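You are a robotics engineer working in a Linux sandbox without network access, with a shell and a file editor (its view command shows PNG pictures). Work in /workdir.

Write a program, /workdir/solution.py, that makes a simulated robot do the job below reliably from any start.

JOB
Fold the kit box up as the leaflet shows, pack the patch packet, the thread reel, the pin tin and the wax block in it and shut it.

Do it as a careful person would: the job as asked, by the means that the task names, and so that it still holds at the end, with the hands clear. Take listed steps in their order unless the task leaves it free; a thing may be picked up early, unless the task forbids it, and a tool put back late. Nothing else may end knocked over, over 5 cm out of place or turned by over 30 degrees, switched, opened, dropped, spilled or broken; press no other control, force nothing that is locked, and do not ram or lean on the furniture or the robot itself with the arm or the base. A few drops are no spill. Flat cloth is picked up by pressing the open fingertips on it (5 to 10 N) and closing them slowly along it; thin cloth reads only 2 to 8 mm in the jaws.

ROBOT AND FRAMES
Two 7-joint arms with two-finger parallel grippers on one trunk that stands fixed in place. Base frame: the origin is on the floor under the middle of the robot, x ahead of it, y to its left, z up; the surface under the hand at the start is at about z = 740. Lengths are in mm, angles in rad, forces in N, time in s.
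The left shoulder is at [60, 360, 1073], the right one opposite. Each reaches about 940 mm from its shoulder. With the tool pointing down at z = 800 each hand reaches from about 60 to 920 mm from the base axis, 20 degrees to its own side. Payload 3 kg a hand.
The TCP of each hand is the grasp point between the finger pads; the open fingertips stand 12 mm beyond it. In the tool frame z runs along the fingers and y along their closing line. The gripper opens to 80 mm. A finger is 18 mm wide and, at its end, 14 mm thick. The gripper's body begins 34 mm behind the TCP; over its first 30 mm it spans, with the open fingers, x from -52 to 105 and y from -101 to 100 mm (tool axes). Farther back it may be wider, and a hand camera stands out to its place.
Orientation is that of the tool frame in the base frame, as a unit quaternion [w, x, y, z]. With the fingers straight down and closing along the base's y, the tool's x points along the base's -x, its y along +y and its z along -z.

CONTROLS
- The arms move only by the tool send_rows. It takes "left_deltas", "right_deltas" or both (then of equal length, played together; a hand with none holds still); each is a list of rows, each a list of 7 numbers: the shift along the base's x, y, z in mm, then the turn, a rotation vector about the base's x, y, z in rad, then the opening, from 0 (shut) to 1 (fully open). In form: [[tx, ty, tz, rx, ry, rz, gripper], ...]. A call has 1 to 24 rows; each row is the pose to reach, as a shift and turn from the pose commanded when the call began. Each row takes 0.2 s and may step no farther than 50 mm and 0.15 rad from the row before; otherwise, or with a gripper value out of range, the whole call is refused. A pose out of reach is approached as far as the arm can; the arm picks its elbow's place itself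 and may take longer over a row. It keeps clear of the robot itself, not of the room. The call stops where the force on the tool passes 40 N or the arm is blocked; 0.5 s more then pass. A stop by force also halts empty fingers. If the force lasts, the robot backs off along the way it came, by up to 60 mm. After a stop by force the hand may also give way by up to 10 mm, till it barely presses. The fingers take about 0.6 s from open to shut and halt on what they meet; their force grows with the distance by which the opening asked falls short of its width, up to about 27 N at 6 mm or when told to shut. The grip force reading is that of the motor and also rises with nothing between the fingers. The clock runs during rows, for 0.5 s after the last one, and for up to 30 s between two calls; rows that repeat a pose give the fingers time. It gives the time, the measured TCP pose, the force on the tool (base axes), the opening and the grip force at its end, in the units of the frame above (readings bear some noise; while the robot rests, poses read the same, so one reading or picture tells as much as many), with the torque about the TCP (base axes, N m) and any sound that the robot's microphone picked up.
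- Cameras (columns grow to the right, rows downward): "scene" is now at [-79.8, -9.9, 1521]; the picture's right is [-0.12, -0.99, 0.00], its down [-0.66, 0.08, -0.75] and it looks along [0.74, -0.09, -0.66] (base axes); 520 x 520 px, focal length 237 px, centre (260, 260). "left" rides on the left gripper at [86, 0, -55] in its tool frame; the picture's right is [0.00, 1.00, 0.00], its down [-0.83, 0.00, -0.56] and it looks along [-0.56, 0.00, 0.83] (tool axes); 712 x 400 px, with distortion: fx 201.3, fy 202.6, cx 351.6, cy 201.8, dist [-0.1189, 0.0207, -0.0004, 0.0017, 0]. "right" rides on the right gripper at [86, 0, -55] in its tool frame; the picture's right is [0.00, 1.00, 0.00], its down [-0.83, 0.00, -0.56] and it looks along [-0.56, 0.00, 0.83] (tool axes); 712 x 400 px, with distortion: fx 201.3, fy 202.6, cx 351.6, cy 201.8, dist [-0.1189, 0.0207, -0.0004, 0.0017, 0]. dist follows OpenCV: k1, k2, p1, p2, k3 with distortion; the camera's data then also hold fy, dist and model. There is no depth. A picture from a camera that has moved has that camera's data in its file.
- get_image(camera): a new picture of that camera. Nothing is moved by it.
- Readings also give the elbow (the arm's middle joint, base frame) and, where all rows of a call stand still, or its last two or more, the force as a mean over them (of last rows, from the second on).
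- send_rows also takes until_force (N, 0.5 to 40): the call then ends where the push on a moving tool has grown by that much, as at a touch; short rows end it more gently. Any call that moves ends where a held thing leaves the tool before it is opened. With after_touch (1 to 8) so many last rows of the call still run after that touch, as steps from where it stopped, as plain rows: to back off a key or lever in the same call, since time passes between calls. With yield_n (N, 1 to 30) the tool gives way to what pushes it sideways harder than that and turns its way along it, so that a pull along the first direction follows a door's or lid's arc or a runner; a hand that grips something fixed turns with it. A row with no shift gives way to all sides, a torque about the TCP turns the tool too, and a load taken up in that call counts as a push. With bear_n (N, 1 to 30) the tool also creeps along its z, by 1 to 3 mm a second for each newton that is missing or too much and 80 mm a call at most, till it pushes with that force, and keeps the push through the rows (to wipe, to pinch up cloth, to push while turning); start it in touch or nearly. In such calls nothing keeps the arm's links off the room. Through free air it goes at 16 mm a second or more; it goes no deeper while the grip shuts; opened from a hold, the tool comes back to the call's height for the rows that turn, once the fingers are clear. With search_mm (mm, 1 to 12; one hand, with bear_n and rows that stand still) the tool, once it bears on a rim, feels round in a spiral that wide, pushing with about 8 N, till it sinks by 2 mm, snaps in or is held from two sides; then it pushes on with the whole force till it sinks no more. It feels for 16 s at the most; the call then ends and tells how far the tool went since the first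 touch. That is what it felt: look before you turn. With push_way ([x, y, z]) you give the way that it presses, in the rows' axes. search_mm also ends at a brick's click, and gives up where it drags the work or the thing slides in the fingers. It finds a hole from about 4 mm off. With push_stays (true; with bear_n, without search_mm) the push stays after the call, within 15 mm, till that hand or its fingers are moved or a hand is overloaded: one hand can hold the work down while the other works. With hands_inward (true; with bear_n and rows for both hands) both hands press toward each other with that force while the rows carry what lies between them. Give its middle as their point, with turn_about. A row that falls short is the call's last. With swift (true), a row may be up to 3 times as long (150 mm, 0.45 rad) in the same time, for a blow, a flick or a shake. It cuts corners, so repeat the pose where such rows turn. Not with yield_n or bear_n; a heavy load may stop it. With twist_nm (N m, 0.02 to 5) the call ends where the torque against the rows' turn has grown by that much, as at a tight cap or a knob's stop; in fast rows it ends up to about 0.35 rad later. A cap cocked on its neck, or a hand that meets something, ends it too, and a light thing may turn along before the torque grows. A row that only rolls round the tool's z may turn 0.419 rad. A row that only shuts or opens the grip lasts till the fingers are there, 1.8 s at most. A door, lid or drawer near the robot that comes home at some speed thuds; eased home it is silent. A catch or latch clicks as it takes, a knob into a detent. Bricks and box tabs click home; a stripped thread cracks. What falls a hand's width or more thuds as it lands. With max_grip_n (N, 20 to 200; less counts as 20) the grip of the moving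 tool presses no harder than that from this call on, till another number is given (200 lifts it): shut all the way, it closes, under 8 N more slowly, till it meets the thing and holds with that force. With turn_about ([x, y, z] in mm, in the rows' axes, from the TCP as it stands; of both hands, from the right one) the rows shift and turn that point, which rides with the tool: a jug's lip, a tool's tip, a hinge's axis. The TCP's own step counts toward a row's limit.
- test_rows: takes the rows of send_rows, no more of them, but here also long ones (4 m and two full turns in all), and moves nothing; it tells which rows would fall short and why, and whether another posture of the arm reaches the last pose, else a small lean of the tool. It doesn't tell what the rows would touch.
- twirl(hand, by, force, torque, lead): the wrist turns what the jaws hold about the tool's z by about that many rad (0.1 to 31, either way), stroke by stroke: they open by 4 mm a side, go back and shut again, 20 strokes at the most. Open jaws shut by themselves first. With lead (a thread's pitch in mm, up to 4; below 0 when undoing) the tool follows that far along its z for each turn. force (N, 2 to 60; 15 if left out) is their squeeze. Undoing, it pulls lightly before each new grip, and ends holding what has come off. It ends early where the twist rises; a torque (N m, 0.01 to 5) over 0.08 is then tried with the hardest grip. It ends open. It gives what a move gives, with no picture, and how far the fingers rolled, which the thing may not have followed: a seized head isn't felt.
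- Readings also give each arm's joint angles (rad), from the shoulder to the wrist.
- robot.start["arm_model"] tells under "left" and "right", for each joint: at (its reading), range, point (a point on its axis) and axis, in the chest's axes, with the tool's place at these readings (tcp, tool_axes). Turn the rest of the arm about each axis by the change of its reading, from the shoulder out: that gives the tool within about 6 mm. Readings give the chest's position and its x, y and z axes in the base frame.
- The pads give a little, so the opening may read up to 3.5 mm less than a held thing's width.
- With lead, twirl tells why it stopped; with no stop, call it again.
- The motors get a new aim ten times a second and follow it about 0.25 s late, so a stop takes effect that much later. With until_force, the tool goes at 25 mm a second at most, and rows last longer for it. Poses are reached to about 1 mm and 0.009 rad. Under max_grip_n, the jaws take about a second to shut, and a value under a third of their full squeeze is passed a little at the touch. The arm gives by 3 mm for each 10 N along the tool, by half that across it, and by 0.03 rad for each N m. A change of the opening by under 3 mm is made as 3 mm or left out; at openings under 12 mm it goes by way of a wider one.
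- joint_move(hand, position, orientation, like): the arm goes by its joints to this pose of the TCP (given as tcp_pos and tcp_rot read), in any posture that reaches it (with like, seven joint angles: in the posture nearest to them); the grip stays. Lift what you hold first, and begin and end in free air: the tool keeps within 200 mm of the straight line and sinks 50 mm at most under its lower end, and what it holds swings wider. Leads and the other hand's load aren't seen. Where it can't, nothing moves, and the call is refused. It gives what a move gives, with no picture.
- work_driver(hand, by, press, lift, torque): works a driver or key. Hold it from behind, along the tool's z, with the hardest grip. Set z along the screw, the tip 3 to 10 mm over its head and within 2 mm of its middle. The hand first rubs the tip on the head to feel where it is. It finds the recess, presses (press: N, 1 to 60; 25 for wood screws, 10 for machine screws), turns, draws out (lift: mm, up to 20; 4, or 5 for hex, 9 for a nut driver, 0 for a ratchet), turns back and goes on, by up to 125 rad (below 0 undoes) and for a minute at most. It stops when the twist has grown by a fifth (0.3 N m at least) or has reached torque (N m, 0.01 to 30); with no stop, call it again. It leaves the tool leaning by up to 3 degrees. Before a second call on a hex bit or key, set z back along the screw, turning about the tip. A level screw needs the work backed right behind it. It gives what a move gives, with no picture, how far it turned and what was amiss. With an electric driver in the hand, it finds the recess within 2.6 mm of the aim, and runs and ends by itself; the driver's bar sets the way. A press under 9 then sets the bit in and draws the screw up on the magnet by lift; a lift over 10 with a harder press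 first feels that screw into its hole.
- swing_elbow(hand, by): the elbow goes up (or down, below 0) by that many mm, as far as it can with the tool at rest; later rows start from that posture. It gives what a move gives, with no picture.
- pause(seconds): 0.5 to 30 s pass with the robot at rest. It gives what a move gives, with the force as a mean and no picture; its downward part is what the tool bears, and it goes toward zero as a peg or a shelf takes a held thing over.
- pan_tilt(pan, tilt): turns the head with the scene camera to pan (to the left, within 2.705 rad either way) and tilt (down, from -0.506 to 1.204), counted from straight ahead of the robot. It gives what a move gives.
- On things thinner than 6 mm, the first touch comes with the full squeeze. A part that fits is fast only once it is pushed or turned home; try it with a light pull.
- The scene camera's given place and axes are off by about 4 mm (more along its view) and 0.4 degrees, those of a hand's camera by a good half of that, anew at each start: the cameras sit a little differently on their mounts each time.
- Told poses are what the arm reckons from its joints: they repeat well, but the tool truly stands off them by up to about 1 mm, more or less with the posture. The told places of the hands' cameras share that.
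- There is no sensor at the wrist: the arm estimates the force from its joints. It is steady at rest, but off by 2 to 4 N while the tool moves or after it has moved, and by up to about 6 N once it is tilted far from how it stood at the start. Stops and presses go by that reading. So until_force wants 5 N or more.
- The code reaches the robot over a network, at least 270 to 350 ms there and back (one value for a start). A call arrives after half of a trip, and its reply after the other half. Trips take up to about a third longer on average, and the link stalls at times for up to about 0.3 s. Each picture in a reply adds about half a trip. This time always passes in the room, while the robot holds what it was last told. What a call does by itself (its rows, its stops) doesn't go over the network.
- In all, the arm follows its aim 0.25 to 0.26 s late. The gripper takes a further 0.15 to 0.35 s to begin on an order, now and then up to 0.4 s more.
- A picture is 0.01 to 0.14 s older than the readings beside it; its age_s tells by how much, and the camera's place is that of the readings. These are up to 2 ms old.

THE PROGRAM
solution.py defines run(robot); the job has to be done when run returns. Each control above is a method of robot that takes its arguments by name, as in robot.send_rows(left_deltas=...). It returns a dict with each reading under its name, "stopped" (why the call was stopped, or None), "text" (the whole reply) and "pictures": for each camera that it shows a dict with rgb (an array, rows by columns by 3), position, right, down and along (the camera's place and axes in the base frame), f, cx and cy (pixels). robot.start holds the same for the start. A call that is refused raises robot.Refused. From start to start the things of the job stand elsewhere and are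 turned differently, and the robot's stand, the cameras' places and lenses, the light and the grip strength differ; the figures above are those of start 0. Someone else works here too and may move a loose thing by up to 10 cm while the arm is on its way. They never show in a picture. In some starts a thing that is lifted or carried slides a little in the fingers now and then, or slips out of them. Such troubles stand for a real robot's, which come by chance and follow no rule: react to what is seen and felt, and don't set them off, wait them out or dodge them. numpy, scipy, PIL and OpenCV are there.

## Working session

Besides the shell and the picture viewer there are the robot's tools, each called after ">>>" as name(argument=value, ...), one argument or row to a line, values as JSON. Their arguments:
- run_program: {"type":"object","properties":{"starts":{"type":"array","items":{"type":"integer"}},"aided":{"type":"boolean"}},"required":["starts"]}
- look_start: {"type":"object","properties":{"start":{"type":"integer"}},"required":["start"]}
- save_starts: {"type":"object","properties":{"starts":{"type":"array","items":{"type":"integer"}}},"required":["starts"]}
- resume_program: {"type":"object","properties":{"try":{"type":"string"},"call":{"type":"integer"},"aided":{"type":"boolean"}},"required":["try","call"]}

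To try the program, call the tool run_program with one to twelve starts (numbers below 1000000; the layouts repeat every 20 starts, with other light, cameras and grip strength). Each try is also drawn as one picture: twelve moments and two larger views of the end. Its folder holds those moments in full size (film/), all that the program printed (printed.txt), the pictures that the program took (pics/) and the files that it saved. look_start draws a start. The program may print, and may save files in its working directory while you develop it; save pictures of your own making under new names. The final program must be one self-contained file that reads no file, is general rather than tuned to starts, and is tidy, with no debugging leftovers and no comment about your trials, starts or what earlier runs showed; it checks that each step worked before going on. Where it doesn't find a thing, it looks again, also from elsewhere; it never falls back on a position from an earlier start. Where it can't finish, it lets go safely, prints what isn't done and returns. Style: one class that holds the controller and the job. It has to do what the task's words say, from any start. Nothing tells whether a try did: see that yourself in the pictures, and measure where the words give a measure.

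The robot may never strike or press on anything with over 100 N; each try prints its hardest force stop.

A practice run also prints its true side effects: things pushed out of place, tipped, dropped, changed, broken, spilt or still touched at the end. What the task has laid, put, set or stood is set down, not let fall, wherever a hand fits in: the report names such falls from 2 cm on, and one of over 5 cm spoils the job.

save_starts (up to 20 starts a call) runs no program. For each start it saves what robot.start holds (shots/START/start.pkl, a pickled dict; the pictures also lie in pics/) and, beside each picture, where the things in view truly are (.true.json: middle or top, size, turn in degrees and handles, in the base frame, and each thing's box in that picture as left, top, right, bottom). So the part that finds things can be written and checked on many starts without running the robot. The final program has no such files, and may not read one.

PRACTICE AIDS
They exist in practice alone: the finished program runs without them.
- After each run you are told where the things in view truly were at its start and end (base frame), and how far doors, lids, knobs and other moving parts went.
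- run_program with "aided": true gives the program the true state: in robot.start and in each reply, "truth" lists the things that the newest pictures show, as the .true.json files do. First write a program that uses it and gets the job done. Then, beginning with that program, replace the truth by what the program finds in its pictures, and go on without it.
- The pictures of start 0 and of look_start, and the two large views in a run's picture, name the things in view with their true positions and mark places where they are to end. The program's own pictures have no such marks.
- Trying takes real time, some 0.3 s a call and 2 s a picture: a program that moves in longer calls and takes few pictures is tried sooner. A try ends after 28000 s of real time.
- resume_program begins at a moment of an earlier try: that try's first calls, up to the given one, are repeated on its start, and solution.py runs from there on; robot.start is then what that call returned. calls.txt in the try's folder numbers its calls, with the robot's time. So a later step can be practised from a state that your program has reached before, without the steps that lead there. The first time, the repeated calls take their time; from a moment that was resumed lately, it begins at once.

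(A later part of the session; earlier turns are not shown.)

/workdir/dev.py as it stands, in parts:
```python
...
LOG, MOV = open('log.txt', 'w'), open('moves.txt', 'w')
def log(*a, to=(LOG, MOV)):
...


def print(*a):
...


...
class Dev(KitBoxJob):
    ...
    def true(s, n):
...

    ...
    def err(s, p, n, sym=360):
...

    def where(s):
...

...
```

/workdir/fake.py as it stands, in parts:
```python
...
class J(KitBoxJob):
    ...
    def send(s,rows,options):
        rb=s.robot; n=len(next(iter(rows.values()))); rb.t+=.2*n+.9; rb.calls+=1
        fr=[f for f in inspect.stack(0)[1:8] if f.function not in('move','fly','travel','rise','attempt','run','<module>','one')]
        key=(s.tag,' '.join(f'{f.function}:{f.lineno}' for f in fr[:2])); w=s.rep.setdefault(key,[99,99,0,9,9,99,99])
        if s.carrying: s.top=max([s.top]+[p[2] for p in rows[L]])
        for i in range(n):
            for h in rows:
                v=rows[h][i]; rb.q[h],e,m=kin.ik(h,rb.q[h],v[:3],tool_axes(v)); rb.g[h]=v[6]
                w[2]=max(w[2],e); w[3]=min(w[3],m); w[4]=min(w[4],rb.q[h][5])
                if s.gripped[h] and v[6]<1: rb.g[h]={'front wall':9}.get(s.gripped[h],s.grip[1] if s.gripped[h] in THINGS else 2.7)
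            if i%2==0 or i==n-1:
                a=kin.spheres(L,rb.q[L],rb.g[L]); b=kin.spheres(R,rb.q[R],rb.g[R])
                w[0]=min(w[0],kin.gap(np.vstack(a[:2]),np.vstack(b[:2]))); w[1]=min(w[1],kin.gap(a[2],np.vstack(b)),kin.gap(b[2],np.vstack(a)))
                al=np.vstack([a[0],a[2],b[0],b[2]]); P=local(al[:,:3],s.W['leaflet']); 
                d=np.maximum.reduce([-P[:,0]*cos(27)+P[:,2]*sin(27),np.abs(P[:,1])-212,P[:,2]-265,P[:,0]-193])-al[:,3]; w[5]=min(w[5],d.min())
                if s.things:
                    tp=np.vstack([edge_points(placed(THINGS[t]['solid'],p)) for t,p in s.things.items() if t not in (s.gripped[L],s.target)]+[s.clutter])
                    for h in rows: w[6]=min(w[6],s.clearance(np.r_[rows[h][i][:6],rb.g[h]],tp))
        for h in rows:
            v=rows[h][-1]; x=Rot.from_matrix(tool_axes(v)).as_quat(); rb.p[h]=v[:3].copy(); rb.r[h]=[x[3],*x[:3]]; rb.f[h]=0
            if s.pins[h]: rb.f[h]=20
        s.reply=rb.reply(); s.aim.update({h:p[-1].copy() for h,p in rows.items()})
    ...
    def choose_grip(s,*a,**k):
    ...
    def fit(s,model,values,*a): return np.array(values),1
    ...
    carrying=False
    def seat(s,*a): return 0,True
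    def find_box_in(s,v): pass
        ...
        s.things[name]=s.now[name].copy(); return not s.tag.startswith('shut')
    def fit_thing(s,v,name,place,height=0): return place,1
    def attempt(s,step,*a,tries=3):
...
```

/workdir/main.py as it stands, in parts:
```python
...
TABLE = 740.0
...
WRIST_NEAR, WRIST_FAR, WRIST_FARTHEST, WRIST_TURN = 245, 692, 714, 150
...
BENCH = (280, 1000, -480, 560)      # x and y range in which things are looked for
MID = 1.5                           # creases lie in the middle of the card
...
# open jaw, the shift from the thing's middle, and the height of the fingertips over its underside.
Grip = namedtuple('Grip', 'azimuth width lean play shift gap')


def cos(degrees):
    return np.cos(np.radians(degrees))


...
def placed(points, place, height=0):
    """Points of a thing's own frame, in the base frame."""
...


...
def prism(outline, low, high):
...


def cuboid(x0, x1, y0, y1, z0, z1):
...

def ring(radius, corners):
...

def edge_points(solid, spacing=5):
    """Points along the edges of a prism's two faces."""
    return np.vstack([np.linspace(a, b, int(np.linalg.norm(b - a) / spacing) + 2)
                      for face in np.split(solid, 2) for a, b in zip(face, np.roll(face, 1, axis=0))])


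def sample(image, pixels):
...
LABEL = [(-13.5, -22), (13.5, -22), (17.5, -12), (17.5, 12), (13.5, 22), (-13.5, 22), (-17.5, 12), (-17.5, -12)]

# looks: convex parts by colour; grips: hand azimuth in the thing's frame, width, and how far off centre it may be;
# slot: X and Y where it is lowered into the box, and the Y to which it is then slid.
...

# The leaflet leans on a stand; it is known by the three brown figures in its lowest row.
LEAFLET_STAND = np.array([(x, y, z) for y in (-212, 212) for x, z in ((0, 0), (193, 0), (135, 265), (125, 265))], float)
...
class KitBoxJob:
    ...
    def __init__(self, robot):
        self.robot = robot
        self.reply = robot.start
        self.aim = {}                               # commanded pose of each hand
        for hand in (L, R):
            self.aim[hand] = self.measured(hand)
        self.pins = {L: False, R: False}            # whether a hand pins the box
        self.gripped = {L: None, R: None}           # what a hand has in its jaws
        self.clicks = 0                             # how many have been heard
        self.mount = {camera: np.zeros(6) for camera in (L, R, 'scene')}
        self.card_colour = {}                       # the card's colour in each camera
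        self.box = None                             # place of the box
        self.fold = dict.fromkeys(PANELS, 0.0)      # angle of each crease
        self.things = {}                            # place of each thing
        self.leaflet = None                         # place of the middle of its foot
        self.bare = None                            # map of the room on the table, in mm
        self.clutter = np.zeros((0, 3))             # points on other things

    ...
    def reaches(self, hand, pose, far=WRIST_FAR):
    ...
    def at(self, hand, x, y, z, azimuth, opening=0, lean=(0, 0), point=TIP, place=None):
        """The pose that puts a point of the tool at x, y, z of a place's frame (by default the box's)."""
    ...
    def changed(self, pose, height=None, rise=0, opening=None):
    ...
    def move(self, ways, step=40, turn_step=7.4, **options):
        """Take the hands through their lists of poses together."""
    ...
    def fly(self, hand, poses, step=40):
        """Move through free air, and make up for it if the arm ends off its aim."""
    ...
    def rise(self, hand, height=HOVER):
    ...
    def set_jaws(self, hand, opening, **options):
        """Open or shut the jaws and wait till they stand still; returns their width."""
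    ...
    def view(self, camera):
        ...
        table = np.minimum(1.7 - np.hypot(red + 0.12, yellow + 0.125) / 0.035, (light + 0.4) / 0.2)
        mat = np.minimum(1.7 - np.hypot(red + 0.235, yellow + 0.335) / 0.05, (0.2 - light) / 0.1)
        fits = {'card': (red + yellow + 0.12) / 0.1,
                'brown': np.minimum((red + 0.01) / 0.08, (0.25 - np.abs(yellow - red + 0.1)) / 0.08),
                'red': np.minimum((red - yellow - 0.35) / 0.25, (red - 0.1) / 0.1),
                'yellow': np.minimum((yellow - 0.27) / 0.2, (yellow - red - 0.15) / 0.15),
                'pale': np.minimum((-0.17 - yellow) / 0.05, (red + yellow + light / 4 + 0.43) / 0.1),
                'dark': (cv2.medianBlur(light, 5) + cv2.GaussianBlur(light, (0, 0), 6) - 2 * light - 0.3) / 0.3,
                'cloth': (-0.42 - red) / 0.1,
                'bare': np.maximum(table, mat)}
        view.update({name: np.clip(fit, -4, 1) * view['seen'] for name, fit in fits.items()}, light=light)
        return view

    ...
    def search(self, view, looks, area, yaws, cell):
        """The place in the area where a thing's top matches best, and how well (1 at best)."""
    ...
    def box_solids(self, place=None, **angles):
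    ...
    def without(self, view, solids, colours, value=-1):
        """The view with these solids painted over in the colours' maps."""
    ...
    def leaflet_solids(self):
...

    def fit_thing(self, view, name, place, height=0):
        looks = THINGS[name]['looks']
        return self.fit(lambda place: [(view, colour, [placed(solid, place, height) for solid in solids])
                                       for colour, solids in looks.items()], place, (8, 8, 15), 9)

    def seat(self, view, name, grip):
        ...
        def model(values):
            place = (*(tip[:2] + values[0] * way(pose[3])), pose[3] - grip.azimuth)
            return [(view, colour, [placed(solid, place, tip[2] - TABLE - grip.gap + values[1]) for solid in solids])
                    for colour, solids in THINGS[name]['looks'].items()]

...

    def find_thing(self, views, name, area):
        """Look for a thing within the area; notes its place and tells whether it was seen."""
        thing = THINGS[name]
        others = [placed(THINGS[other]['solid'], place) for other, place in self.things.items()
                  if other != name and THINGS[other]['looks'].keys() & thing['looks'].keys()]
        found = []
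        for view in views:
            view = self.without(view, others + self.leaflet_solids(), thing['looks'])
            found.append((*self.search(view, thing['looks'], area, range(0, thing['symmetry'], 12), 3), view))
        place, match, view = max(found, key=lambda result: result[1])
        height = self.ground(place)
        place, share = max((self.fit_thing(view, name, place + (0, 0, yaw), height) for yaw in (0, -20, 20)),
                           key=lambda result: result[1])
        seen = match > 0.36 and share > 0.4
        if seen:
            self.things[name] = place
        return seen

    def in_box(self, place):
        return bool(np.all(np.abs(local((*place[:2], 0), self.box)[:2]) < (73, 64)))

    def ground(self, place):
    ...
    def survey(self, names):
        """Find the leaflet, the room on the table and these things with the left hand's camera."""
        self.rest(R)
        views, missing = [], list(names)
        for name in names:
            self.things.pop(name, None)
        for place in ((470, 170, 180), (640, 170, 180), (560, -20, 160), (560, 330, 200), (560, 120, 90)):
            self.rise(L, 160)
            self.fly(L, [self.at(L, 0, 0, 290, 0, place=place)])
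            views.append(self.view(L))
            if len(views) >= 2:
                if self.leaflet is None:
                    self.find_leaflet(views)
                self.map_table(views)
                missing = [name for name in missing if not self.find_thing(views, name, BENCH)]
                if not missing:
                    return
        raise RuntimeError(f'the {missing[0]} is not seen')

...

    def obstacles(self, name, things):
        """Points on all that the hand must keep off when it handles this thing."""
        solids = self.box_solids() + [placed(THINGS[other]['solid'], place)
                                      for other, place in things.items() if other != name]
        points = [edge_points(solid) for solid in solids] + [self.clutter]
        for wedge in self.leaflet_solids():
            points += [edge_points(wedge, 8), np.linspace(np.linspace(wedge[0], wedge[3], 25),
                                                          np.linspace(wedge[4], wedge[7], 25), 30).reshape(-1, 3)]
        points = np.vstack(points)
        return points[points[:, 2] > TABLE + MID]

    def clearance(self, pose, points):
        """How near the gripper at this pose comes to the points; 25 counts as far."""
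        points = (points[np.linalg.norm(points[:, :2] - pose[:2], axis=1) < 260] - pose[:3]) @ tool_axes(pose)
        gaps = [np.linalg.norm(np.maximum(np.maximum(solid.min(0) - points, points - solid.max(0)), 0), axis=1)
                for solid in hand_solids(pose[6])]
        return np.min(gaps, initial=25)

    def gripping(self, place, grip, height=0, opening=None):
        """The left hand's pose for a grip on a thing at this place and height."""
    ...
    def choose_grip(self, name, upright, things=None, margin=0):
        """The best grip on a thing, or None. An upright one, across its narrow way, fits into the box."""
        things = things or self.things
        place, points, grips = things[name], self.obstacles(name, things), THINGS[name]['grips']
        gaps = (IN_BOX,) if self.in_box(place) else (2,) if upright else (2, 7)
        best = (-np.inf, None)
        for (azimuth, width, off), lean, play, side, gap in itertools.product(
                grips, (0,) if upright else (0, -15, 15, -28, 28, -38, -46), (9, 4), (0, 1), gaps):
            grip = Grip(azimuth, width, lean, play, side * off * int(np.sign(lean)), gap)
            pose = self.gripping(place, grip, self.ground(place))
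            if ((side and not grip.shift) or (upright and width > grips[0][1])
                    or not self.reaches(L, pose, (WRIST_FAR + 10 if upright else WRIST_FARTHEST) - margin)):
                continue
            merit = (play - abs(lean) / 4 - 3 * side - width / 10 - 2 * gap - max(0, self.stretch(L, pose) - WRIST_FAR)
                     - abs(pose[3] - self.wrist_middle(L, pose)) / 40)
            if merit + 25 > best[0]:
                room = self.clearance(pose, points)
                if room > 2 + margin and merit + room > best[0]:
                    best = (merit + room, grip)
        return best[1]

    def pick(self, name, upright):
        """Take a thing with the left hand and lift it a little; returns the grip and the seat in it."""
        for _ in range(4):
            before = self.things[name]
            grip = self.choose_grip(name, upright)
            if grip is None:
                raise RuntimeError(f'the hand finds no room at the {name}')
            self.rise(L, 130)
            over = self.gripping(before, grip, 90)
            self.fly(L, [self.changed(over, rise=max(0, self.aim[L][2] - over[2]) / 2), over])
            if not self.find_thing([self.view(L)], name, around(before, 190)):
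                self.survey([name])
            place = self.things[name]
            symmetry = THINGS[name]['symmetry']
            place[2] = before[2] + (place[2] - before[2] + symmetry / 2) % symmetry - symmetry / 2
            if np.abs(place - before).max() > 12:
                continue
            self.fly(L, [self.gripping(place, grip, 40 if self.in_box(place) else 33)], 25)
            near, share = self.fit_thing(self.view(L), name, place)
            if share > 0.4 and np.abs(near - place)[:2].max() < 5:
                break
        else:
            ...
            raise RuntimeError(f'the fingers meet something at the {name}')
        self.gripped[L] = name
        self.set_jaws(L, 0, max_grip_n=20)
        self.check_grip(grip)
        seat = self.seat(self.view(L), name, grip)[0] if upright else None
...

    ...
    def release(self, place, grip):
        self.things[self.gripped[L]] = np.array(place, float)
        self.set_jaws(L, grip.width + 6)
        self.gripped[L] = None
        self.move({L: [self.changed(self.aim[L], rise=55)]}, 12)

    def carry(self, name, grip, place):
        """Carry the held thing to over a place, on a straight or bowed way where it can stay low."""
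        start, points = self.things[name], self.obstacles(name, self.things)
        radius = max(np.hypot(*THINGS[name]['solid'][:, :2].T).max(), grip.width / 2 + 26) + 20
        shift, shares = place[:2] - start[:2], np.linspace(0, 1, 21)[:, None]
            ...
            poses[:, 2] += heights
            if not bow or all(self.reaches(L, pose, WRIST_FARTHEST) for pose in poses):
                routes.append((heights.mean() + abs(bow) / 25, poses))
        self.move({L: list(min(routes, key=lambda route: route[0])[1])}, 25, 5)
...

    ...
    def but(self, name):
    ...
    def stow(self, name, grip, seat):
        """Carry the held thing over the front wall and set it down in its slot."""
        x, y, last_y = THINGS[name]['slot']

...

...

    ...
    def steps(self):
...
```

View /workdir/v/a.png

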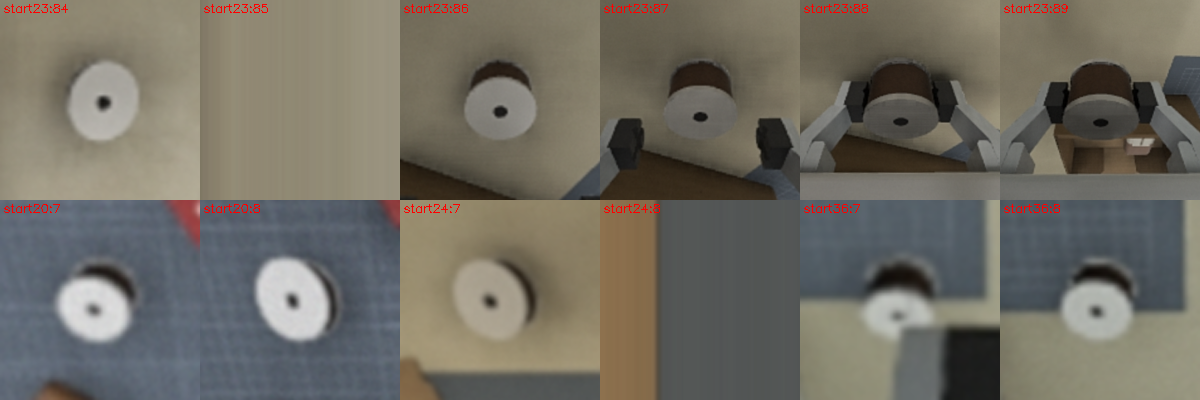

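```bash
cd /workdir && python3 - <<'P'
s=open('main.py').read()
def rep(a,b,n=1):
    global s
    assert s.count(a)==n,(a,s.count(a))
    s=s.replace(a,b)
rep("""Grip = namedtuple('Grip', 'azimuth width lean play shift gap')
""","""Grip = namedtuple('Grip', 'azimuth width lean play shift gap')

# A way in which a thing can lie. looks: its convex parts by colour; grips: the hand's azimuth in the thing's
# frame, the width held, and how far off the middle it may be held.
Lie = namedtuple('Lie', 'solid symmetry looks grips')
""")
rep("""def edge_points(solid, spacing=5):""",'''def wheel(outline, thickness, axle):
    """A prism that lies on its rim, with its axis along y at this height."""
    return prism(outline, -thickness / 2, thickness / 2)[:, (1, 2, 0)] + (0, 0, axle)


def edge_points(solid, spacing=5):''')
a=s.index("# looks: convex parts by colour; grips"); b=s.index("# The leaflet leans on a stand")
s=s[:a]+'''TIN_ENDS = [(90, 58, 0), (270, 58, 0)]

# How each thing lies, and then how else it may come to lie if it slips from the fingers.
THINGS = {
    'patch packet': [
        Lie(cuboid(-62.5, 62.5, -23, 23, 0, 20), 180,
            {'pale': [prism(LABEL, 4, 20)],
             'brown': [cuboid(-61, -16, -21, 21, 4, 17.5), cuboid(16, 61, -21, 21, 4, 17.5)]},
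            [(0, 46, 25), (180, 46, 25)])],
    'thread reel': [
        Lie(prism(ring(20, 18), 0, 28), 20,
            {'pale': [prism(ring(20, 18), 26.5, 28)], 'dark': [prism(ring(2, 4), 27, 28)]},
            [(azimuth, 40, 0) for azimuth in range(0, 360, 20)]),
        Lie(wheel(ring(20, 18), 28, 20), 180, {'thread': [wheel(ring(18, 12), 24, 20)]}, [(0, 28, 0), (180, 28, 0)])],
    'pin tin': [
        Lie(cuboid(-29, 29, -18, 18, 0, 19), 180, {'red': [cuboid(-29, 29, -18, 18, 14, 19)]},
            [(0, 36, 17), (180, 36, 17), *TIN_ENDS]),
        Lie(cuboid(-29, 29, -9.5, 9.5, 0, 36), 360,
            {'red': [cuboid(-29, 29, 4, 9.5, 0, 36)], 'metal': [cuboid(-27, 27, -9.5, 4, 33, 35)]},
            [(0, 19, 17), (180, 19, 17), *TIN_ENDS]),
        Lie(cuboid(-29, 29, -18, 18, 0, 19), 180, {'metal': [cuboid(-28, 28, -17, 17, 17, 19)]},
            [(0, 36, 17), (180, 36, 17), *TIN_ENDS])],
    'wax block': [
        Lie(prism(ring(20.8, 6), 0, 18), 60, {'yellow': [prism(ring(19.5, 6), 1, 18)]},
            [(azimuth, 36, 0) for azimuth in range(30, 360, 60)]),
        Lie(wheel(ring(20.8, 6), 18, 18), 180, {'yellow': [wheel(ring(19.5, 6), 17, 18)]}, [(0, 18, 0), (180, 18, 0)])],
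}

# X and Y where a thing is lowered into the box, and the Y to which it is then slid.
SLOTS = {'patch packet': (-32, 2, 6), 'thread reel': (33, 35, 56), 'pin tin': (33, -18, 6), 'wax block': (33, -47, -45)}

'''+s[b:]
rep("""        self.things = {}                            # place of each thing
""","""        self.things = {}                            # place of each thing
        self.lie = {name: lies[0] for name, lies in THINGS.items()}
        self.upset = set()                          # things that may lie otherwise by now
""")
rep("""                'cloth': (-0.42 - red) / 0.1,
""","""                'thread': np.minimum((-0.6 - light) / 0.2, (red + yellow + 0.3) / 0.1),
                'metal': np.minimum((-0.35 - red - yellow) / 0.08, light / 0.2),
                'cloth': (-0.42 - red) / 0.1,
""")
rep("""    def fit_thing(self, view, name, place, height=0):
        looks = THINGS[name]['looks']
        return self.fit(lambda place: [(view, colour, [placed(solid, place, height) for solid in solids])
                                       for colour, solids in looks.items()], place, (8, 8, 15), 9)
""","""    def fit_thing(self, view, lie, place):
        height = self.ground(place)
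        return self.fit(lambda place: [(view, colour, [placed(solid, place, height) for solid in solids])
                                       for colour, solids in lie.looks.items()], place, (8, 8, 15), 9)
""")
rep("for colour, solids in THINGS[name]['looks'].items()]","for colour, solids in self.lie[name].looks.items()]")
a=s.index("    def find_thing(self"); b=s.index("    def in_box(self")
s=s[:a]+'''    def sighting(self, views, name, lie, area):
        """How well a thing that lies so shows in the area (its top's match, its rims' share), and where."""
        others = [placed(self.lie[other].solid, place) for other, place in self.but(name).items()
                  if self.lie[other].looks.keys() & lie.looks.keys() or lie is not THINGS[name][0]]
        found = []
        for view in views:
            view = self.without(view, others + self.leaflet_solids(), lie.looks)
            found.append((*self.search(view, lie.looks, area, range(0, lie.symmetry, 12), 3), view))
        place, match, view = max(found, key=lambda result: result[1])
        place, share = max((self.fit_thing(view, lie, place + (0, 0, yaw)) for yaw in (0, -20, 20)),
                           key=lambda result: result[1])
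        return match, share, place

    def find_thing(self, views, name, area):
        """Look for a thing within the area; notes its place and lie, and tells whether it was seen."""
        best = 0
        for lie in THINGS[name] if name in self.upset else [self.lie[name]]:
            match, share, place = self.sighting(views, name, lie, area)
            if match > 0.36 and share > 0.4 and match + share > best:
                best, self.things[name], self.lie[name] = match + share, place, lie
        return best > 0

'''+s[b:]
rep("""        raise RuntimeError(f'the {missing[0]} is not seen')""","""        self.upset.update(missing)
        raise RuntimeError(f'the {missing[0]} is not seen')""")
a=s.index("    def obstacles(self"); b=s.index("    def clearance(self")
s=s[:a]+'''    def obstacles(self, name, things, leaflet=True):
        """Points on all that the hand must keep off when it handles this thing."""
        solids = self.box_solids() + [placed(self.lie[other].solid, place)
                                      for other, place in things.items() if other != name]
        points = [edge_points(solid) for solid in solids] + [self.clutter]
        for wedge in self.leaflet_solids() if leaflet else []:
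            points += [edge_points(wedge, 8), np.linspace(np.linspace(wedge[0], wedge[3], 25),
                                                          np.linspace(wedge[4], wedge[7], 25), 30).reshape(-1, 3)]
        points = np.vstack(points)
        return points[points[:, 2] > TABLE + MID]

'''+s[b:]
rep("self.obstacles(name, things), THINGS[name]['grips']","self.obstacles(name, things), self.lie[name].grips")
rep("""            before = self.things[name]
            grip = self.choose_grip(name, upright)""","""            before, lie = self.things[name], self.lie[name]
            grip = self.choose_grip(name, upright)""")
rep("""            symmetry = THINGS[name]['symmetry']
            place[2] = before[2] + (place[2] - before[2] + symmetry / 2) % symmetry - symmetry / 2
            if np.abs(place - before).max() > 12:""","""            period = self.lie[name].symmetry
            place[2] = before[2] + (place[2] - before[2] + period / 2) % period - period / 2
            if np.abs(place - before).max() > 12 or self.lie[name] is not lie:""")
rep("self.fit_thing(self.view(L), name, place)","self.fit_thing(self.view(L), lie, place)")
rep("""        self.gripped[L] = name
        self.set_jaws(L, 0, max_grip_n=20)""","""        self.gripped[L] = name
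        self.upset.add(name)
        self.set_jaws(L, 0, max_grip_n=20)""")
rep("""        self.things[self.gripped[L]] = np.array(place, float)
""","""        self.things[self.gripped[L]] = np.array(place, float)
        self.upset.remove(self.gripped[L])
""")
rep("""        start, points = self.things[name], self.obstacles(name, self.things)
        radius = max(np.hypot(*THINGS[name]['solid'][:, :2].T)""","""        start, points = self.things[name], self.obstacles(name, self.things, leaflet=False)
        everything = self.obstacles(name, self.things)
        radius = max(np.hypot(*self.lie[name].solid[:, :2].T)""")
rep("""            if not bow or all(self.reaches(L, pose, WRIST_FARTHEST) for pose in poses):
""","""            if not bow or all(self.reaches(L, pose) and self.clearance(pose, everything) > 12 for pose in poses[2:-2]):
""")
s=s.replace("THINGS[name]['solid']","self.lie[name].solid").replace("THINGS[name]['slot']","SLOTS[name]")
open('main.py','w').write(s)

s=open('dev.py').read()
a=s.index("    def fit_thing(s"); b=s.index("    def seat(s")
s=s[:a]+'''    def sighting(s, views, name, lie, area):
        r = super().sighting(views, name, lie, area)
        log(f'  p{len(s.pics) - 1} {name} lie{[l is lie for l in THINGS[name]].index(True)} {r[0]:.2f} {r[1]:.2f}', s.err(r[2], name, lie.symmetry), to=[MOV])
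        return r

    def find_thing(s, views, name, *a):
        ok = super().find_thing(views, name, *a)
        e, k, tilt = s.err(s.things.get(name), name, min(180, s.lie[name].symmetry)), [l is s.lie[name] for l in THINGS[name]].index(True), s.robot.T.get(name, {}).get('tilt', 0)
        bad = not ok or k or 10 < tilt < 170 or (e is not None and (np.abs(e[:2]).max() > 3 or (abs(e[2]) > 6 and name[0] == 'p')))
        log(f'  p{len(s.pics) - 1} {name}', s.things.get(name), e, f'LIE{k}/{tilt}' if k or tilt > 10 else '', '' if ok else 'NOT SEEN', to=(LOG, MOV) if bad else [MOV])
        return ok

'''+s[b:]
open('dev.py','w').write(s)
s=open('fake.py').read()
s=s.replace("THINGS[t]['solid']","s.lie[t].solid")
open('fake.py','w').write(s)
P
grep -n "THINGS\[" main.py; cat > c1.py <<'P'
def tip_over(name, turn_by):
    """practice only: lay a thing on its side with a leaned grip"""
    self.view(L)
    t = self.robot.T[name]; place = self.true(name); side = t['tilt'] > 45
    lie = THINGS[name][1 if side else 0]; self.lie[name] = lie; self.things[name] = place
    pts = self.obstacles(name, self.things); best = (-9, None)
    for az, w, _ in (TIN_ENDS if name == 'pin tin' else lie.grips):
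        for l0, l1 in ((-46, -46 + turn_by), (28, 28 - turn_by)):
            g = Grip(az, w, l0, 7, 0, 12 if side else 2); a = self.gripping(place, g); ca = self.clearance(a, pts)
            if not self.reaches(L, a) or ca < 4: continue
            for x in range(440, 760, 40):
                for y in range(40, 400, 40):
                    q = np.array([x, y, place[2]]); g1 = g._replace(lean=l1, gap=8); b = self.gripping(q, g1)
                    if not self.reaches(L, b) or sample(self.bare, ((q[:2] - BENCH[::2]) / 5)[None, None])[0, 0] < 60: continue
                    d = np.linalg.norm(pts[:, :2] - q[:2], axis=1).min()
                    m = min(ca, 12) + min(self.clearance(b, pts), 12) + min(d, 70) / 4 - np.hypot(*(q - place)[:2]) / 60
                    if d > 45 and m > best[0]: best = (m, (g, g1, q))
    if best[1] is None: return print('no way', name)
    g, g1, q = best[1]
    self.rise(L, 150); self.fly(L, [self.gripping(place, g, 120), self.gripping(place, g, 40)], 25)
    self.view(L); place2 = self.true(name)
    if np.abs(place2 - place).max() > 3: return tip_over(name, turn_by)
    self.move({L: [self.gripping(place, g)]}, 5, until_force=10); self.gripped[L] = name; self.set_jaws(L, 0, max_grip_n=20)
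    self.move({L: [self.gripping(place, g, 50, 0), self.gripping(q, g1, 50, 0)]}, 25, 5)
    self.move({L: [self.gripping(q, g1, 0, 0)]}, 4, until_force=8)
    self.set_jaws(L, g.width + 14); self.gripped[L] = None; self.rise(L, 150); self.view(L)
    self.things[name] = self.true(name); print(name, self.robot.T[name])

def shoot(names):
    for place in ((470, 170, 180), (640, 170, 180), (560, -20, 160), (560, 330, 200), (560, 120, 90)):
        self.rise(L, 160); self.fly(L, [self.at(L, 0, 0, 290, 0, place=place)]); self.tag = 'far'; self.view(L)
    for name in names:
        place = self.true(name)
        for az in (0, 90, 180, 270):
            for h in (90, 45):
                p = self.gripping(place, Grip(az, 30, 0, 9, 0, 2), h)
                if self.reaches(L, p) and self.clearance(p, self.obstacles(name, self.things)) > 10 and (name != 'pin tin' or az % 180 == 0):
                    self.rise(L, 92); self.fly(L, [self.changed(p, 92), p]); self.tag = 'near ' + name; self.view(L)
    self.tag = ''

for st in self.steps()[:3:2]: self.attempt(*st[1:])
self.survey(THINGS)
for n in ('pin tin', 'wax block', 'thread reel'): self.attempt(tip_over, n, 79, tries=1)
self.attempt(shoot, ('pin tin', 'wax block', 'thread reel'), tries=1)
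self.attempt(tip_over, 'pin tin', 66, tries=1)
self.attempt(shoot, ('pin tin',), tries=1)
P
python3 mk.py code=c1.py
```

```text
761:                  if self.lie[other].looks.keys() & lie.looks.keys() or lie is not THINGS[name][0]]
774:        for lie in THINGS[name] if name in self.upset else [self.lie[name]]:
```

>>> run_program(
  starts=[6,9,10,11,15,18],
  aided=true,
)

```text
start 6: the program ran to its end; ended at 0 s after 0 calls; force stops 0; side effects: none; picture: runs/065_start6/film.png
truly, at the start (base frame, mm): kit box middle [559.0, -195.0, 741.0], turned -180.0 degrees; patch packet middle [662.0, 205.0, 750.0], turned 136.0 degrees; kit box inside top [559.0, -197.0, 743.0], turned -180.0 degrees; thread reel middle [769.0, 146.0, 754.0], turned 178.0 degrees; pin tin middle [583.0, 79.0, 749.0], turned 34.0 degrees; wax block middle [483.0, 57.0, 749.0], turned 143.0 degrees; kit box inner wall middle [558.0, -30.0, 741.0], turned to -0.0 degrees (shut 90.0, open 0.0); kit box back wall middle [559.0, -302.0, 741.0], turned to -0.0 degrees (shut 90.0, open 0.0); folded teal t-shirt middle [444.0, 436.0, 791.0], turned -90.0 degrees; kit box wall top middle [558.0, -59.0, 741.0], turned to -0.0 degrees (shut 90.0, open 0.0); kit box right side middle [447.0, -195.0, 741.0], turned to 0.0 degrees (shut 90.0, open 0.0); kit box right back ear middle [447.0, -302.0, 741.0], turned to 0.0 degrees (shut 90.0, open 0.0); folded teal t-shirt middle [446.0, 442.0, 771.0], turned -89.0 degrees; kit box left side middle [671.0, -195.0, 741.0], turned to 0.0 degrees (shut 90.0, open 0.0); kit box left back ear middle [671.0, -301.0, 741.0], turned to 0.0 degrees (shut 90.0, open 0.0); kit box right front ear middle [446.0, -88.0, 741.0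], turned to -0.0 degrees (shut 90.0, open 0.0)
truly, at the end (base frame, mm): kit box middle [559.0, -195.0, 741.0], turned -180.0 degrees; patch packet middle [662.0, 205.0, 750.0], turned 136.0 degrees; kit box inside top [559.0, -197.0, 743.0], turned -180.0 degrees; thread reel middle [769.0, 146.0, 754.0], turned 178.0 degrees; pin tin middle [583.0, 79.0, 749.0], turned 34.0 degrees; wax block middle [483.0, 57.0, 749.0], turned 143.0 degrees; kit box inner wall middle [558.0, -30.0, 741.0], turned to -0.0 degrees (shut 90.0, open 0.0); kit box back wall middle [559.0, -302.0, 741.0], turned to -0.0 degrees (shut 90.0, open 0.0); folded teal t-shirt middle [444.0, 436.0, 791.0], turned -90.0 degrees; kit box wall top middle [558.0, -59.0, 741.0], turned to -0.0 degrees (shut 90.0, open 0.0); kit box right side middle [447.0, -195.0, 741.0], turned to 0.0 degrees (shut 90.0, open 0.0); kit box right back ear middle [447.0, -302.0, 741.0], turned to 0.0 degrees (shut 90.0, open 0.0); folded teal t-shirt middle [446.0, 442.0, 771.0], turned -89.0 degrees; kit box left side middle [671.0, -195.0, 741.0], turned to 0.0 degrees (shut 90.0, open 0.0); kit box left back ear middle [671.0, -301.0, 741.0], turned to 0.0 degrees (shut 90.0, open 0.0); kit box right front ear middle [446.0, -88.0, 741.0], turned to -0.0 degrees (shut 90.0, open 0.0)
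truly, parts that move: kit box inner wall turns from 90 (shut) to 0 (open) degrees: -0 at the start, -0 to -0 on the way, -0 at the end; kit box back wall turns from 90 (shut) to 0 (open) degrees: -0 at the start, -0 to -0 on the way, -0 at the end; kit box wall top turns from 90 (shut) to 0 (open) degrees: -0 at the start, -0 to -0 on the way, -0 at the end; kit box right side turns from 90 (shut) to 0 (open) degrees: 0 at the start, 0 to 0 on the way, 0 at the end; kit box right back ear turns from 90 (shut) to 0 (open) degrees: 0 at the start, 0 to 0 on the way, 0 at the end; kit box left side turns from 90 (shut) to 0 (open) degrees: 0 at the start, 0 to 0 on the way, 0 at the end; kit box left back ear turns from 90 (shut) to 0 (open) degrees: 0 at the start, 0 to 0 on the way, 0 at the end; kit box right front ear turns from 90 (shut) to 0 (open) degrees: -0 at the start, -0 to -0 on the way, -0 at the end

start 9: the program ran to its end; ended at 0 s after 0 calls; force stops 0; side effects: none; picture: runs/065_start9/film.png
truly, at the start (base frame, mm): kit box middle [620.0, -66.0, 741.0], turned -175.0 degrees; patch packet middle [753.0, 273.0, 750.0], turned 155.0 degrees; kit box inside top [620.0, -68.0, 743.0], turned -175.0 degrees; thread reel middle [530.0, 175.0, 754.0], turned -63.0 degrees; pin tin middle [560.0, 326.0, 749.0], turned 4.0 degrees; wax block middle [673.0, 410.0, 749.0], turned -42.0 degrees; kit box right side middle [508.0, -76.0, 741.0], turned to 0.0 degrees (shut 90.0, open 0.0); kit box right front ear middle [499.0, 31.0, 741.0], turned to -0.0 degrees (shut 90.0, open 0.0); kit box right back ear middle [518.0, -182.0, 741.0], turned to 0.0 degrees (shut 90.0, open 0.0); kit box inner wall middle [606.0,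 98.0, 741.0], turned to -0.0 degrees (shut 90.0, open 0.0); kit box front wall middle [611.0, 41.0, 741.0], turned to -0.0 degrees (shut 90.0, open 0.0); kit box wall top middle [608.0, 69.0, 741.0], turned to -0.0 degrees (shut 90.0, open 0.0); kit box back wall middle [629.0, -173.0, 741.0], turned to -0.0 degrees (shut 90.0, open 0.0); folded teal t-shirt middle [494.0, 636.0, 791.0], turned -90.0 degrees; kit box right lid wing middle [537.0, -287.0, 741.0], turned to 0.0 degrees (shut 90.0, open 0.0); folded teal t-shirt middle [496.0, 642.0, 771.0], turned -89.0 degrees
truly, at the end (base frame, mm): kit box middle [620.0, -66.0, 741.0], turned -175.0 degrees; patch packet middle [753.0, 273.0, 750.0], turned 155.0 degrees; kit box inside top [620.0, -68.0, 743.0], turned -175.0 degrees; thread reel middle [530.0, 175.0, 754.0], turned -63.0 degrees; pin tin middle [560.0, 326.0, 749.0], turned 4.0 degrees; wax block middle [673.0, 410.0, 749.0], turned -42.0 degrees; kit box right side middle [508.0, -76.0, 741.0], turned to 0.0 degrees (shut 90.0, open 0.0); kit box right front ear middle [499.0, 31.0, 741.0], turned to -0.0 degrees (shut 90.0, open 0.0); kit box right back ear middle [518.0, -182.0, 741.0], turned to 0.0 degrees (shut 90.0, open 0.0); kit box inner wall middle [606.0, 98.0, 741.0], turned to -0.0 degrees (shut 90.0, open 0.0); kit box front wall middle [611.0, 41.0, 741.0], turned to -0.0 degrees (shut 90.0, open 0.0); kit box wall top middle [608.0, 69.0, 741.0], turned to -0.0 degrees (shut 90.0, open 0.0); kit box back wall middle [629.0, -173.0, 741.0], turned to -0.0 degrees (shut 90.0, open 0.0); folded teal t-shirt middle [494.0, 636.0, 791.0], turned -90.0 degrees; kit box right lid wing middle [537.0, -287.0, 741.0], turned to 0.0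 degrees (shut 90.0, open 0.0); folded teal t-shirt middle [496.0, 642.0, 771.0], turned -89.0 degrees
truly, parts that move: kit box right side turns from 90 (shut) to 0 (open) degrees: 0 at the start, 0 to 0 on the way, 0 at the end; kit box right front ear turns from 90 (shut) to 0 (open) degrees: -0 at the start, -0 to -0 on the way, -0 at the end; kit box right back ear turns from 90 (shut) to 0 (open) degrees: 0 at the start, 0 to 0 on the way, 0 at the end; kit box inner wall turns from 90 (shut) to 0 (open) degrees: -0 at the start, -0 to -0 on the way, -0 at the end; kit box front wall turns from 90 (shut) to 0 (open) degrees: -0 at the start, -0 to -0 on the way, -0 at the end; kit box wall top turns from 90 (shut) to 0 (open) degrees: -0 at the start, -0 to -0 on the way, -0 at the end; kit box back wall turns from 90 (shut) to 0 (open) degrees: -0 at the start, -0 to -0 on the way, -0 at the end; kit box right lid wing turns from 90 (shut) to 0 (open) degrees: 0 at the start, 0 to 0 on the way, 0 at the end

start 10: the program ran to its end; ended at 0 s after 0 calls; force stops 0; side effects: none; picture: runs/065_start10/film.png
truly, at the start (base frame, mm): kit box middle [600.0, -53.0, 741.0], turned 161.0 degrees; patch packet middle [672.0, 293.0, 750.0], turned 21.0 degrees; kit box inside top [599.0, -55.0, 743.0], turned 161.0 degrees; thread reel middle [442.0, 164.0, 754.0], turned -60.0 degrees; pin tin middle [540.0, 354.0, 749.0], turned -16.0 degrees; wax block middle [595.0, 202.0, 749.0], turned -26.0 degrees; kit box left back ear middle [671.0, -191.0, 741.0], turned to 0.0 degrees (shut 90.0, open 0.0); kit box back wall middle [565.0, -155.0, 741.0], turned to -0.0 degrees (shut 90.0, open 0.0); kit box left lid wing middle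 [627.0, -287.0, 741.0], turned to 0.0 degrees (shut 90.0, open 0.0); kit box left side middle [706.0, -90.0, 741.0], turned to 0.0 degrees (shut 90.0, open 0.0); kit box lid middle [532.0, -251.0, 741.0], turned to 0.0 degrees (shut 90.0, open 0.0); kit box right front ear middle [529.0, 85.0, 741.0], turned to -0.0 degrees (shut 90.0, open 0.0); kit box right back ear middle [459.0, -118.0, 741.0], turned to 0.0 degrees (shut 90.0, open 0.0); box leaflet middle [894.0, -45.0, 873.0], turned -88.0 degrees; kit box right lid wing middle [435.0, -221.0, 741.0], turned to 0.0 degrees (shut 90.0, open 0.0); kit box left front ear middle [741.0, 12.0, 741.0], turned to -0.0 degrees (shut 90.0, open 0.0)
truly, at the end (base frame, mm): kit box middle [600.0, -53.0, 741.0], turned 161.0 degrees; patch packet middle [672.0, 293.0, 750.0], turned 21.0 degrees; kit box inside top [599.0, -55.0, 743.0], turned 161.0 degrees; thread reel middle [442.0, 164.0, 754.0], turned -60.0 degrees; pin tin middle [540.0, 354.0, 749.0], turned -16.0 degrees; wax block middle [595.0, 202.0, 749.0], turned -26.0 degrees; kit box left back ear middle [671.0, -191.0, 741.0], turned to 0.0 degrees (shut 90.0, open 0.0); kit box back wall middle [565.0, -155.0, 741.0], turned to -0.0 degrees (shut 90.0, open 0.0); kit box left lid wing middle [627.0, -287.0, 741.0], turned to 0.0 degrees (shut 90.0, open 0.0); kit box left side middle [706.0, -90.0, 741.0], turned to 0.0 degrees (shut 90.0, open 0.0); kit box lid middle [532.0, -251.0, 741.0], turned to 0.0 degrees (shut 90.0, open 0.0); kit box right front ear middle [529.0, 85.0, 741.0], turned to -0.0 degrees (shut 90.0, open 0.0); kit box right back ear middle [459.0, -118.0, 741.0], turned to 0.0 degrees (shut 90.0, open 0.0); box leaflet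 middle [894.0, -45.0, 873.0], turned -88.0 degrees; kit box right lid wing middle [435.0, -221.0, 741.0], turned to 0.0 degrees (shut 90.0, open 0.0); kit box left front ear middle [741.0, 12.0, 741.0], turned to -0.0 degrees (shut 90.0, open 0.0)
truly, parts that move: kit box left back ear turns from 90 (shut) to 0 (open) degrees: 0 at the start, 0 to 0 on the way, 0 at the end; kit box back wall turns from 90 (shut) to 0 (open) degrees: -0 at the start, -0 to -0 on the way, -0 at the end; kit box left lid wing turns from 90 (shut) to 0 (open) degrees: 0 at the start, 0 to 0 on the way, 0 at the end; kit box left side turns from 90 (shut) to 0 (open) degrees: 0 at the start, 0 to 0 on the way, 0 at the end; kit box lid turns from 90 (shut) to 0 (open) degrees: 0 at the start, 0 to 0 on the way, 0 at the end; kit box right front ear turns from 90 (shut) to 0 (open) degrees: -0 at the start, -0 to -0 on the way, -0 at the end; kit box right back ear turns from 90 (shut) to 0 (open) degrees: 0 at the start, 0 to 0 on the way, 0 at the end; kit box right lid wing turns from 90 (shut) to 0 (open) degrees: 0 at the start, 0 to 0 on the way, 0 at the end

start 11: the program ran to its end; ended at 0 s after 0 calls; force stops 0; side effects: none; picture: runs/065_start11/film.png
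truly, at the start (base frame, mm): kit box middle [587.0, -146.0, 741.0], turned -157.0 degrees; patch packet middle [818.0, 261.0, 750.0], turned -39.0 degrees; kit box inside top [587.0, -148.0, 743.0], turned -157.0 degrees; thread reel middle [658.0, 316.0, 754.0], turned -10.0 degrees; pin tin middle [732.0, 123.0, 749.0], turned 31.0 degrees; wax block middle [702.0, 197.0, 749.0], turned -52.0 degrees; kit box back wall middle [630.0, -244.0, 741.0], turned to -0.0 degrees (shut 90.0, open 0.0); kit box left back ear middle [732.0, -199.0, 741.0], turned to 0.0 degrees (shut 90.0, open 0.0); kit box left side middle [690.0, -101.0, 741.0], turned to 0.0 degrees (shut 90.0, open 0.0); kit box lid middle [670.0, -338.0, 741.0], turned to 0.0 degrees (shut 90.0, open 0.0); kit box left lid wing middle [765.0, -300.0, 741.0], turned to 0.0 degrees (shut 90.0, open 0.0); kit box right back ear middle [527.0, -289.0, 741.0], turned to 0.0 degrees (shut 90.0, open 0.0); kit box right side middle [484.0, -191.0, 741.0], turned to 0.0 degrees (shut 90.0, open 0.0); kit box front wall middle [544.0, -48.0, 741.0], turned to -0.0 degrees (shut 90.0, open 0.0); kit box left front ear middle [647.0, -3.0, 741.0], turned to -0.0 degrees (shut 90.0, open 0.0); kit box right lid wing middle [578.0, -381.0, 741.0], turned to 0.0 degrees (shut 90.0, open 0.0)
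truly, at the end (base frame, mm): kit box middle [587.0, -146.0, 741.0], turned -157.0 degrees; patch packet middle [818.0, 261.0, 750.0], turned -39.0 degrees; kit box inside top [587.0, -148.0, 743.0], turned -157.0 degrees; thread reel middle [658.0, 316.0, 754.0], turned -10.0 degrees; pin tin middle [732.0, 123.0, 749.0], turned 31.0 degrees; wax block middle [702.0, 197.0, 749.0], turned -52.0 degrees; kit box back wall middle [630.0, -244.0, 741.0], turned to -0.0 degrees (shut 90.0, open 0.0); kit box left back ear middle [732.0, -199.0, 741.0], turned to 0.0 degrees (shut 90.0, open 0.0); kit box left side middle [690.0, -101.0, 741.0], turned to 0.0 degrees (shut 90.0, open 0.0); kit box lid middle [670.0, -338.0, 741.0], turned to 0.0 degrees (shut 90.0, open 0.0); kit box left lid wing middle [765.0, -300.0, 741.0], turned to 0.0 degrees (shut 90.0, open 0.0); kit box right back ear middle [527.0, -289.0, 741.0], turned to 0.0 degrees (shut 90.0, open 0.0); kit box right side middle [484.0, -191.0, 741.0], turned to 0.0 degrees (shut 90.0, open 0.0); kit box front wall middle [544.0, -48.0, 741.0], turned to -0.0 degrees (shut 90.0, open 0.0); kit box left front ear middle [647.0, -3.0, 741.0], turned to -0.0 degrees (shut 90.0, open 0.0); kit box right lid wing middle [578.0, -381.0, 741.0], turned to 0.0 degrees (shut 90.0, open 0.0)
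truly, parts that move: kit box back wall turns from 90 (shut) to 0 (open) degrees: -0 at the start, -0 to -0 on the way, -0 at the end; kit box left back ear turns from 90 (shut) to 0 (open) degrees: 0 at the start, 0 to 0 on the way, 0 at the end; kit box left side turns from 90 (shut) to 0 (open) degrees: 0 at the start, 0 to 0 on the way, 0 at the end; kit box lid turns from 90 (shut) to 0 (open) degrees: 0 at the start, 0 to 0 on the way, 0 at the end; kit box left lid wing turns from 90 (shut) to 0 (open) degrees: 0 at the start, 0 to 0 on the way, 0 at the end; kit box right back ear turns from 90 (shut) to 0 (open) degrees: 0 at the start, 0 to 0 on the way, 0 at the end; kit box right side turns from 90 (shut) to 0 (open) degrees: 0 at the start, 0 to 0 on the way, 0 at the end; kit box front wall turns from 90 (shut) to 0 (open) degrees: -0 at the start, -0 to -0 on the way, -0 at the end

start 15: the program ran to its end; ended at 0 s after 0 calls; force stops 0; side effects: none; picture: runs/065_start15/film.png
truly, at the start (base frame, mm): kit box middle [553.0, -28.0, 741.0], turned -156.0 degrees; patch packet middle [810.0, 256.0, 750.0], turned 88.0 degrees; kit box inside top [554.0, -30.0, 743.0], turned -156.0 degrees; thread reel middle [479.0, 226.0, 754.0], turned 116.0 degrees; pin tin middle [660.0, 358.0, 749.0], turned 83.0 degrees; wax block middle [676.0, 179.0, 749.0], turned 19.0 degrees; kit box right side middle [451.0, -74.0, 741.0], turned to 0.0 degrees (shut 90.0, open 0.0); folded teal t-shirt middle [444.0, 586.0, 791.0], turned -90.0 degrees; kit box right back ear middle [495.0, -172.0, 741.0], turned to 0.0 degrees (shut 90.0, open 0.0); kit box right front ear middle [407.0, 24.0, 741.0], turned to -0.0 degrees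 (shut 90.0, open 0.0); kit box back wall middle [597.0, -126.0, 741.0], turned to -0.0 degrees (shut 90.0, open 0.0); kit box front wall middle [509.0, 69.0, 741.0], turned to -0.0 degrees (shut 90.0, open 0.0); folded teal t-shirt middle [446.0, 592.0, 771.0], turned -89.0 degrees; kit box wall top middle [497.0, 96.0, 741.0], turned to -0.0 degrees (shut 90.0, open 0.0); folded teal t-shirt middle [434.0, 586.0, 750.0], turned -91.0 degrees; kit box inner wall middle [486.0, 122.0, 741.0], turned to -0.0 degrees (shut 90.0, open 0.0)
truly, at the end (base frame, mm): kit box middle [553.0, -28.0, 741.0], turned -156.0 degrees; patch packet middle [810.0, 256.0, 750.0], turned 88.0 degrees; kit box inside top [554.0, -30.0, 743.0], turned -156.0 degrees; thread reel middle [479.0, 226.0, 754.0], turned 116.0 degrees; pin tin middle [660.0, 358.0, 749.0], turned 83.0 degrees; wax block middle [676.0, 179.0, 749.0], turned 19.0 degrees; kit box right side middle [451.0, -74.0, 741.0], turned to 0.0 degrees (shut 90.0, open 0.0); folded teal t-shirt middle [444.0, 586.0, 791.0], turned -90.0 degrees; kit box right back ear middle [495.0, -172.0, 741.0], turned to 0.0 degrees (shut 90.0, open 0.0); kit box right front ear middle [407.0, 24.0, 741.0], turned to -0.0 degrees (shut 90.0, open 0.0); kit box back wall middle [597.0, -126.0, 741.0], turned to -0.0 degrees (shut 90.0, open 0.0); kit box front wall middle [509.0, 69.0, 741.0], turned to -0.0 degrees (shut 90.0, open 0.0); folded teal t-shirt middle [446.0, 592.0, 771.0], turned -89.0 degrees; kit box wall top middle [497.0, 96.0, 741.0], turned to -0.0 degrees (shut 90.0, open 0.0); folded teal t-shirt middle [434.0, 586.0, 750.0], turned -91.0 degrees; kit box inner wall middle [486.0, 122.0, 741.0], turned to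 -0.0 degrees (shut 90.0, open 0.0)
truly, parts that move: kit box right side turns from 90 (shut) to 0 (open) degrees: 0 at the start, 0 to 0 on the way, 0 at the end; kit box right back ear turns from 90 (shut) to 0 (open) degrees: 0 at the start, 0 to 0 on the way, 0 at the end; kit box right front ear turns from 90 (shut) to 0 (open) degrees: -0 at the start, -0 to -0 on the way, -0 at the end; kit box back wall turns from 90 (shut) to 0 (open) degrees: -0 at the start, -0 to -0 on the way, -0 at the end; kit box front wall turns from 90 (shut) to 0 (open) degrees: -0 at the start, -0 to -0 on the way, -0 at the end; kit box wall top turns from 90 (shut) to 0 (open) degrees: -0 at the start, -0 to -0 on the way, -0 at the end; kit box inner wall turns from 90 (shut) to 0 (open) degrees: -0 at the start, -0 to -0 on the way, -0 at the end

start 18: the program ran to its end; ended at 0 s after 0 calls; force stops 0; side effects: none; picture: runs/065_start18/film.png
truly, at the start (base frame, mm): kit box middle [564.0, -88.0, 741.0], turned 155.0 degrees; patch packet middle [692.0, 237.0, 750.0], turned -77.0 degrees; kit box inside top [563.0, -89.0, 743.0], turned 155.0 degrees; thread reel middle [412.0, 159.0, 754.0], turned -73.0 degrees; pin tin middle [814.0, 211.0, 749.0], turned -23.0 degrees; wax block middle [604.0, 294.0, 749.0], turned 95.0 degrees; kit box back wall middle [519.0, -185.0, 741.0], turned to -0.0 degrees (shut 90.0, open 0.0); kit box right side middle [462.0, -41.0, 741.0], turned to 0.0 degrees (shut 90.0, open 0.0); kit box right back ear middle [418.0, -138.0, 741.0], turned to 0.0 degrees (shut 90.0, open 0.0); kit box left side middle [666.0, -135.0, 741.0], turned to 0.0 degrees (shut 90.0, open 0.0); kit box front wall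 middle [609.0, 10.0, 741.0], turned to -0.0 degrees (shut 90.0, open 0.0); kit box left back ear middle [621.0, -232.0, 741.0], turned to 0.0 degrees (shut 90.0, open 0.0); kit box right front ear middle [508.0, 57.0, 741.0], turned to -0.0 degrees (shut 90.0, open 0.0); kit box lid middle [476.0, -278.0, 741.0], turned to 0.0 degrees (shut 90.0, open 0.0); kit box right lid wing middle [382.0, -238.0, 741.0], turned to 0.0 degrees (shut 90.0, open 0.0); kit box wall top middle [621.0, 36.0, 741.0], turned to -0.0 degrees (shut 90.0, open 0.0)
truly, at the end (base frame, mm): kit box middle [564.0, -88.0, 741.0], turned 155.0 degrees; patch packet middle [692.0, 237.0, 750.0], turned -77.0 degrees; kit box inside top [563.0, -89.0, 743.0], turned 155.0 degrees; thread reel middle [412.0, 159.0, 754.0], turned -73.0 degrees; pin tin middle [814.0, 211.0, 749.0], turned -23.0 degrees; wax block middle [604.0, 294.0, 749.0], turned 95.0 degrees; kit box back wall middle [519.0, -185.0, 741.0], turned to -0.0 degrees (shut 90.0, open 0.0); kit box right side middle [462.0, -41.0, 741.0], turned to 0.0 degrees (shut 90.0, open 0.0); kit box right back ear middle [418.0, -138.0, 741.0], turned to 0.0 degrees (shut 90.0, open 0.0); kit box left side middle [666.0, -135.0, 741.0], turned to 0.0 degrees (shut 90.0, open 0.0); kit box front wall middle [609.0, 10.0, 741.0], turned to -0.0 degrees (shut 90.0, open 0.0); kit box left back ear middle [621.0, -232.0, 741.0], turned to 0.0 degrees (shut 90.0, open 0.0); kit box right front ear middle [508.0, 57.0, 741.0], turned to -0.0 degrees (shut 90.0, open 0.0); kit box lid middle [476.0, -278.0, 741.0], turned to 0.0 degrees (shut 90.0, open 0.0); kit box right lid wing middle [382.0, -238.0, 741.0], turned to 0.0 degrees (shut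 90.0, open 0.0); kit box wall top middle [621.0, 36.0, 741.0], turned to -0.0 degrees (shut 90.0, open 0.0)
truly, parts that move: kit box back wall turns from 90 (shut) to 0 (open) degrees: -0 at the start, -0 to -0 on the way, -0 at the end; kit box right side turns from 90 (shut) to 0 (open) degrees: 0 at the start, 0 to 0 on the way, 0 at the end; kit box right back ear turns from 90 (shut) to 0 (open) degrees: 0 at the start, 0 to 0 on the way, 0 at the end; kit box left side turns from 90 (shut) to 0 (open) degrees: 0 at the start, 0 to 0 on the way, 0 at the end; kit box front wall turns from 90 (shut) to 0 (open) degrees: -0 at the start, -0 to -0 on the way, -0 at the end; kit box left back ear turns from 90 (shut) to 0 (open) degrees: 0 at the start, 0 to 0 on the way, 0 at the end; kit box right front ear turns from 90 (shut) to 0 (open) degrees: -0 at the start, -0 to -0 on the way, -0 at the end; kit box lid turns from 90 (shut) to 0 (open) degrees: 0 at the start, 0 to 0 on the way, 0 at the end
```

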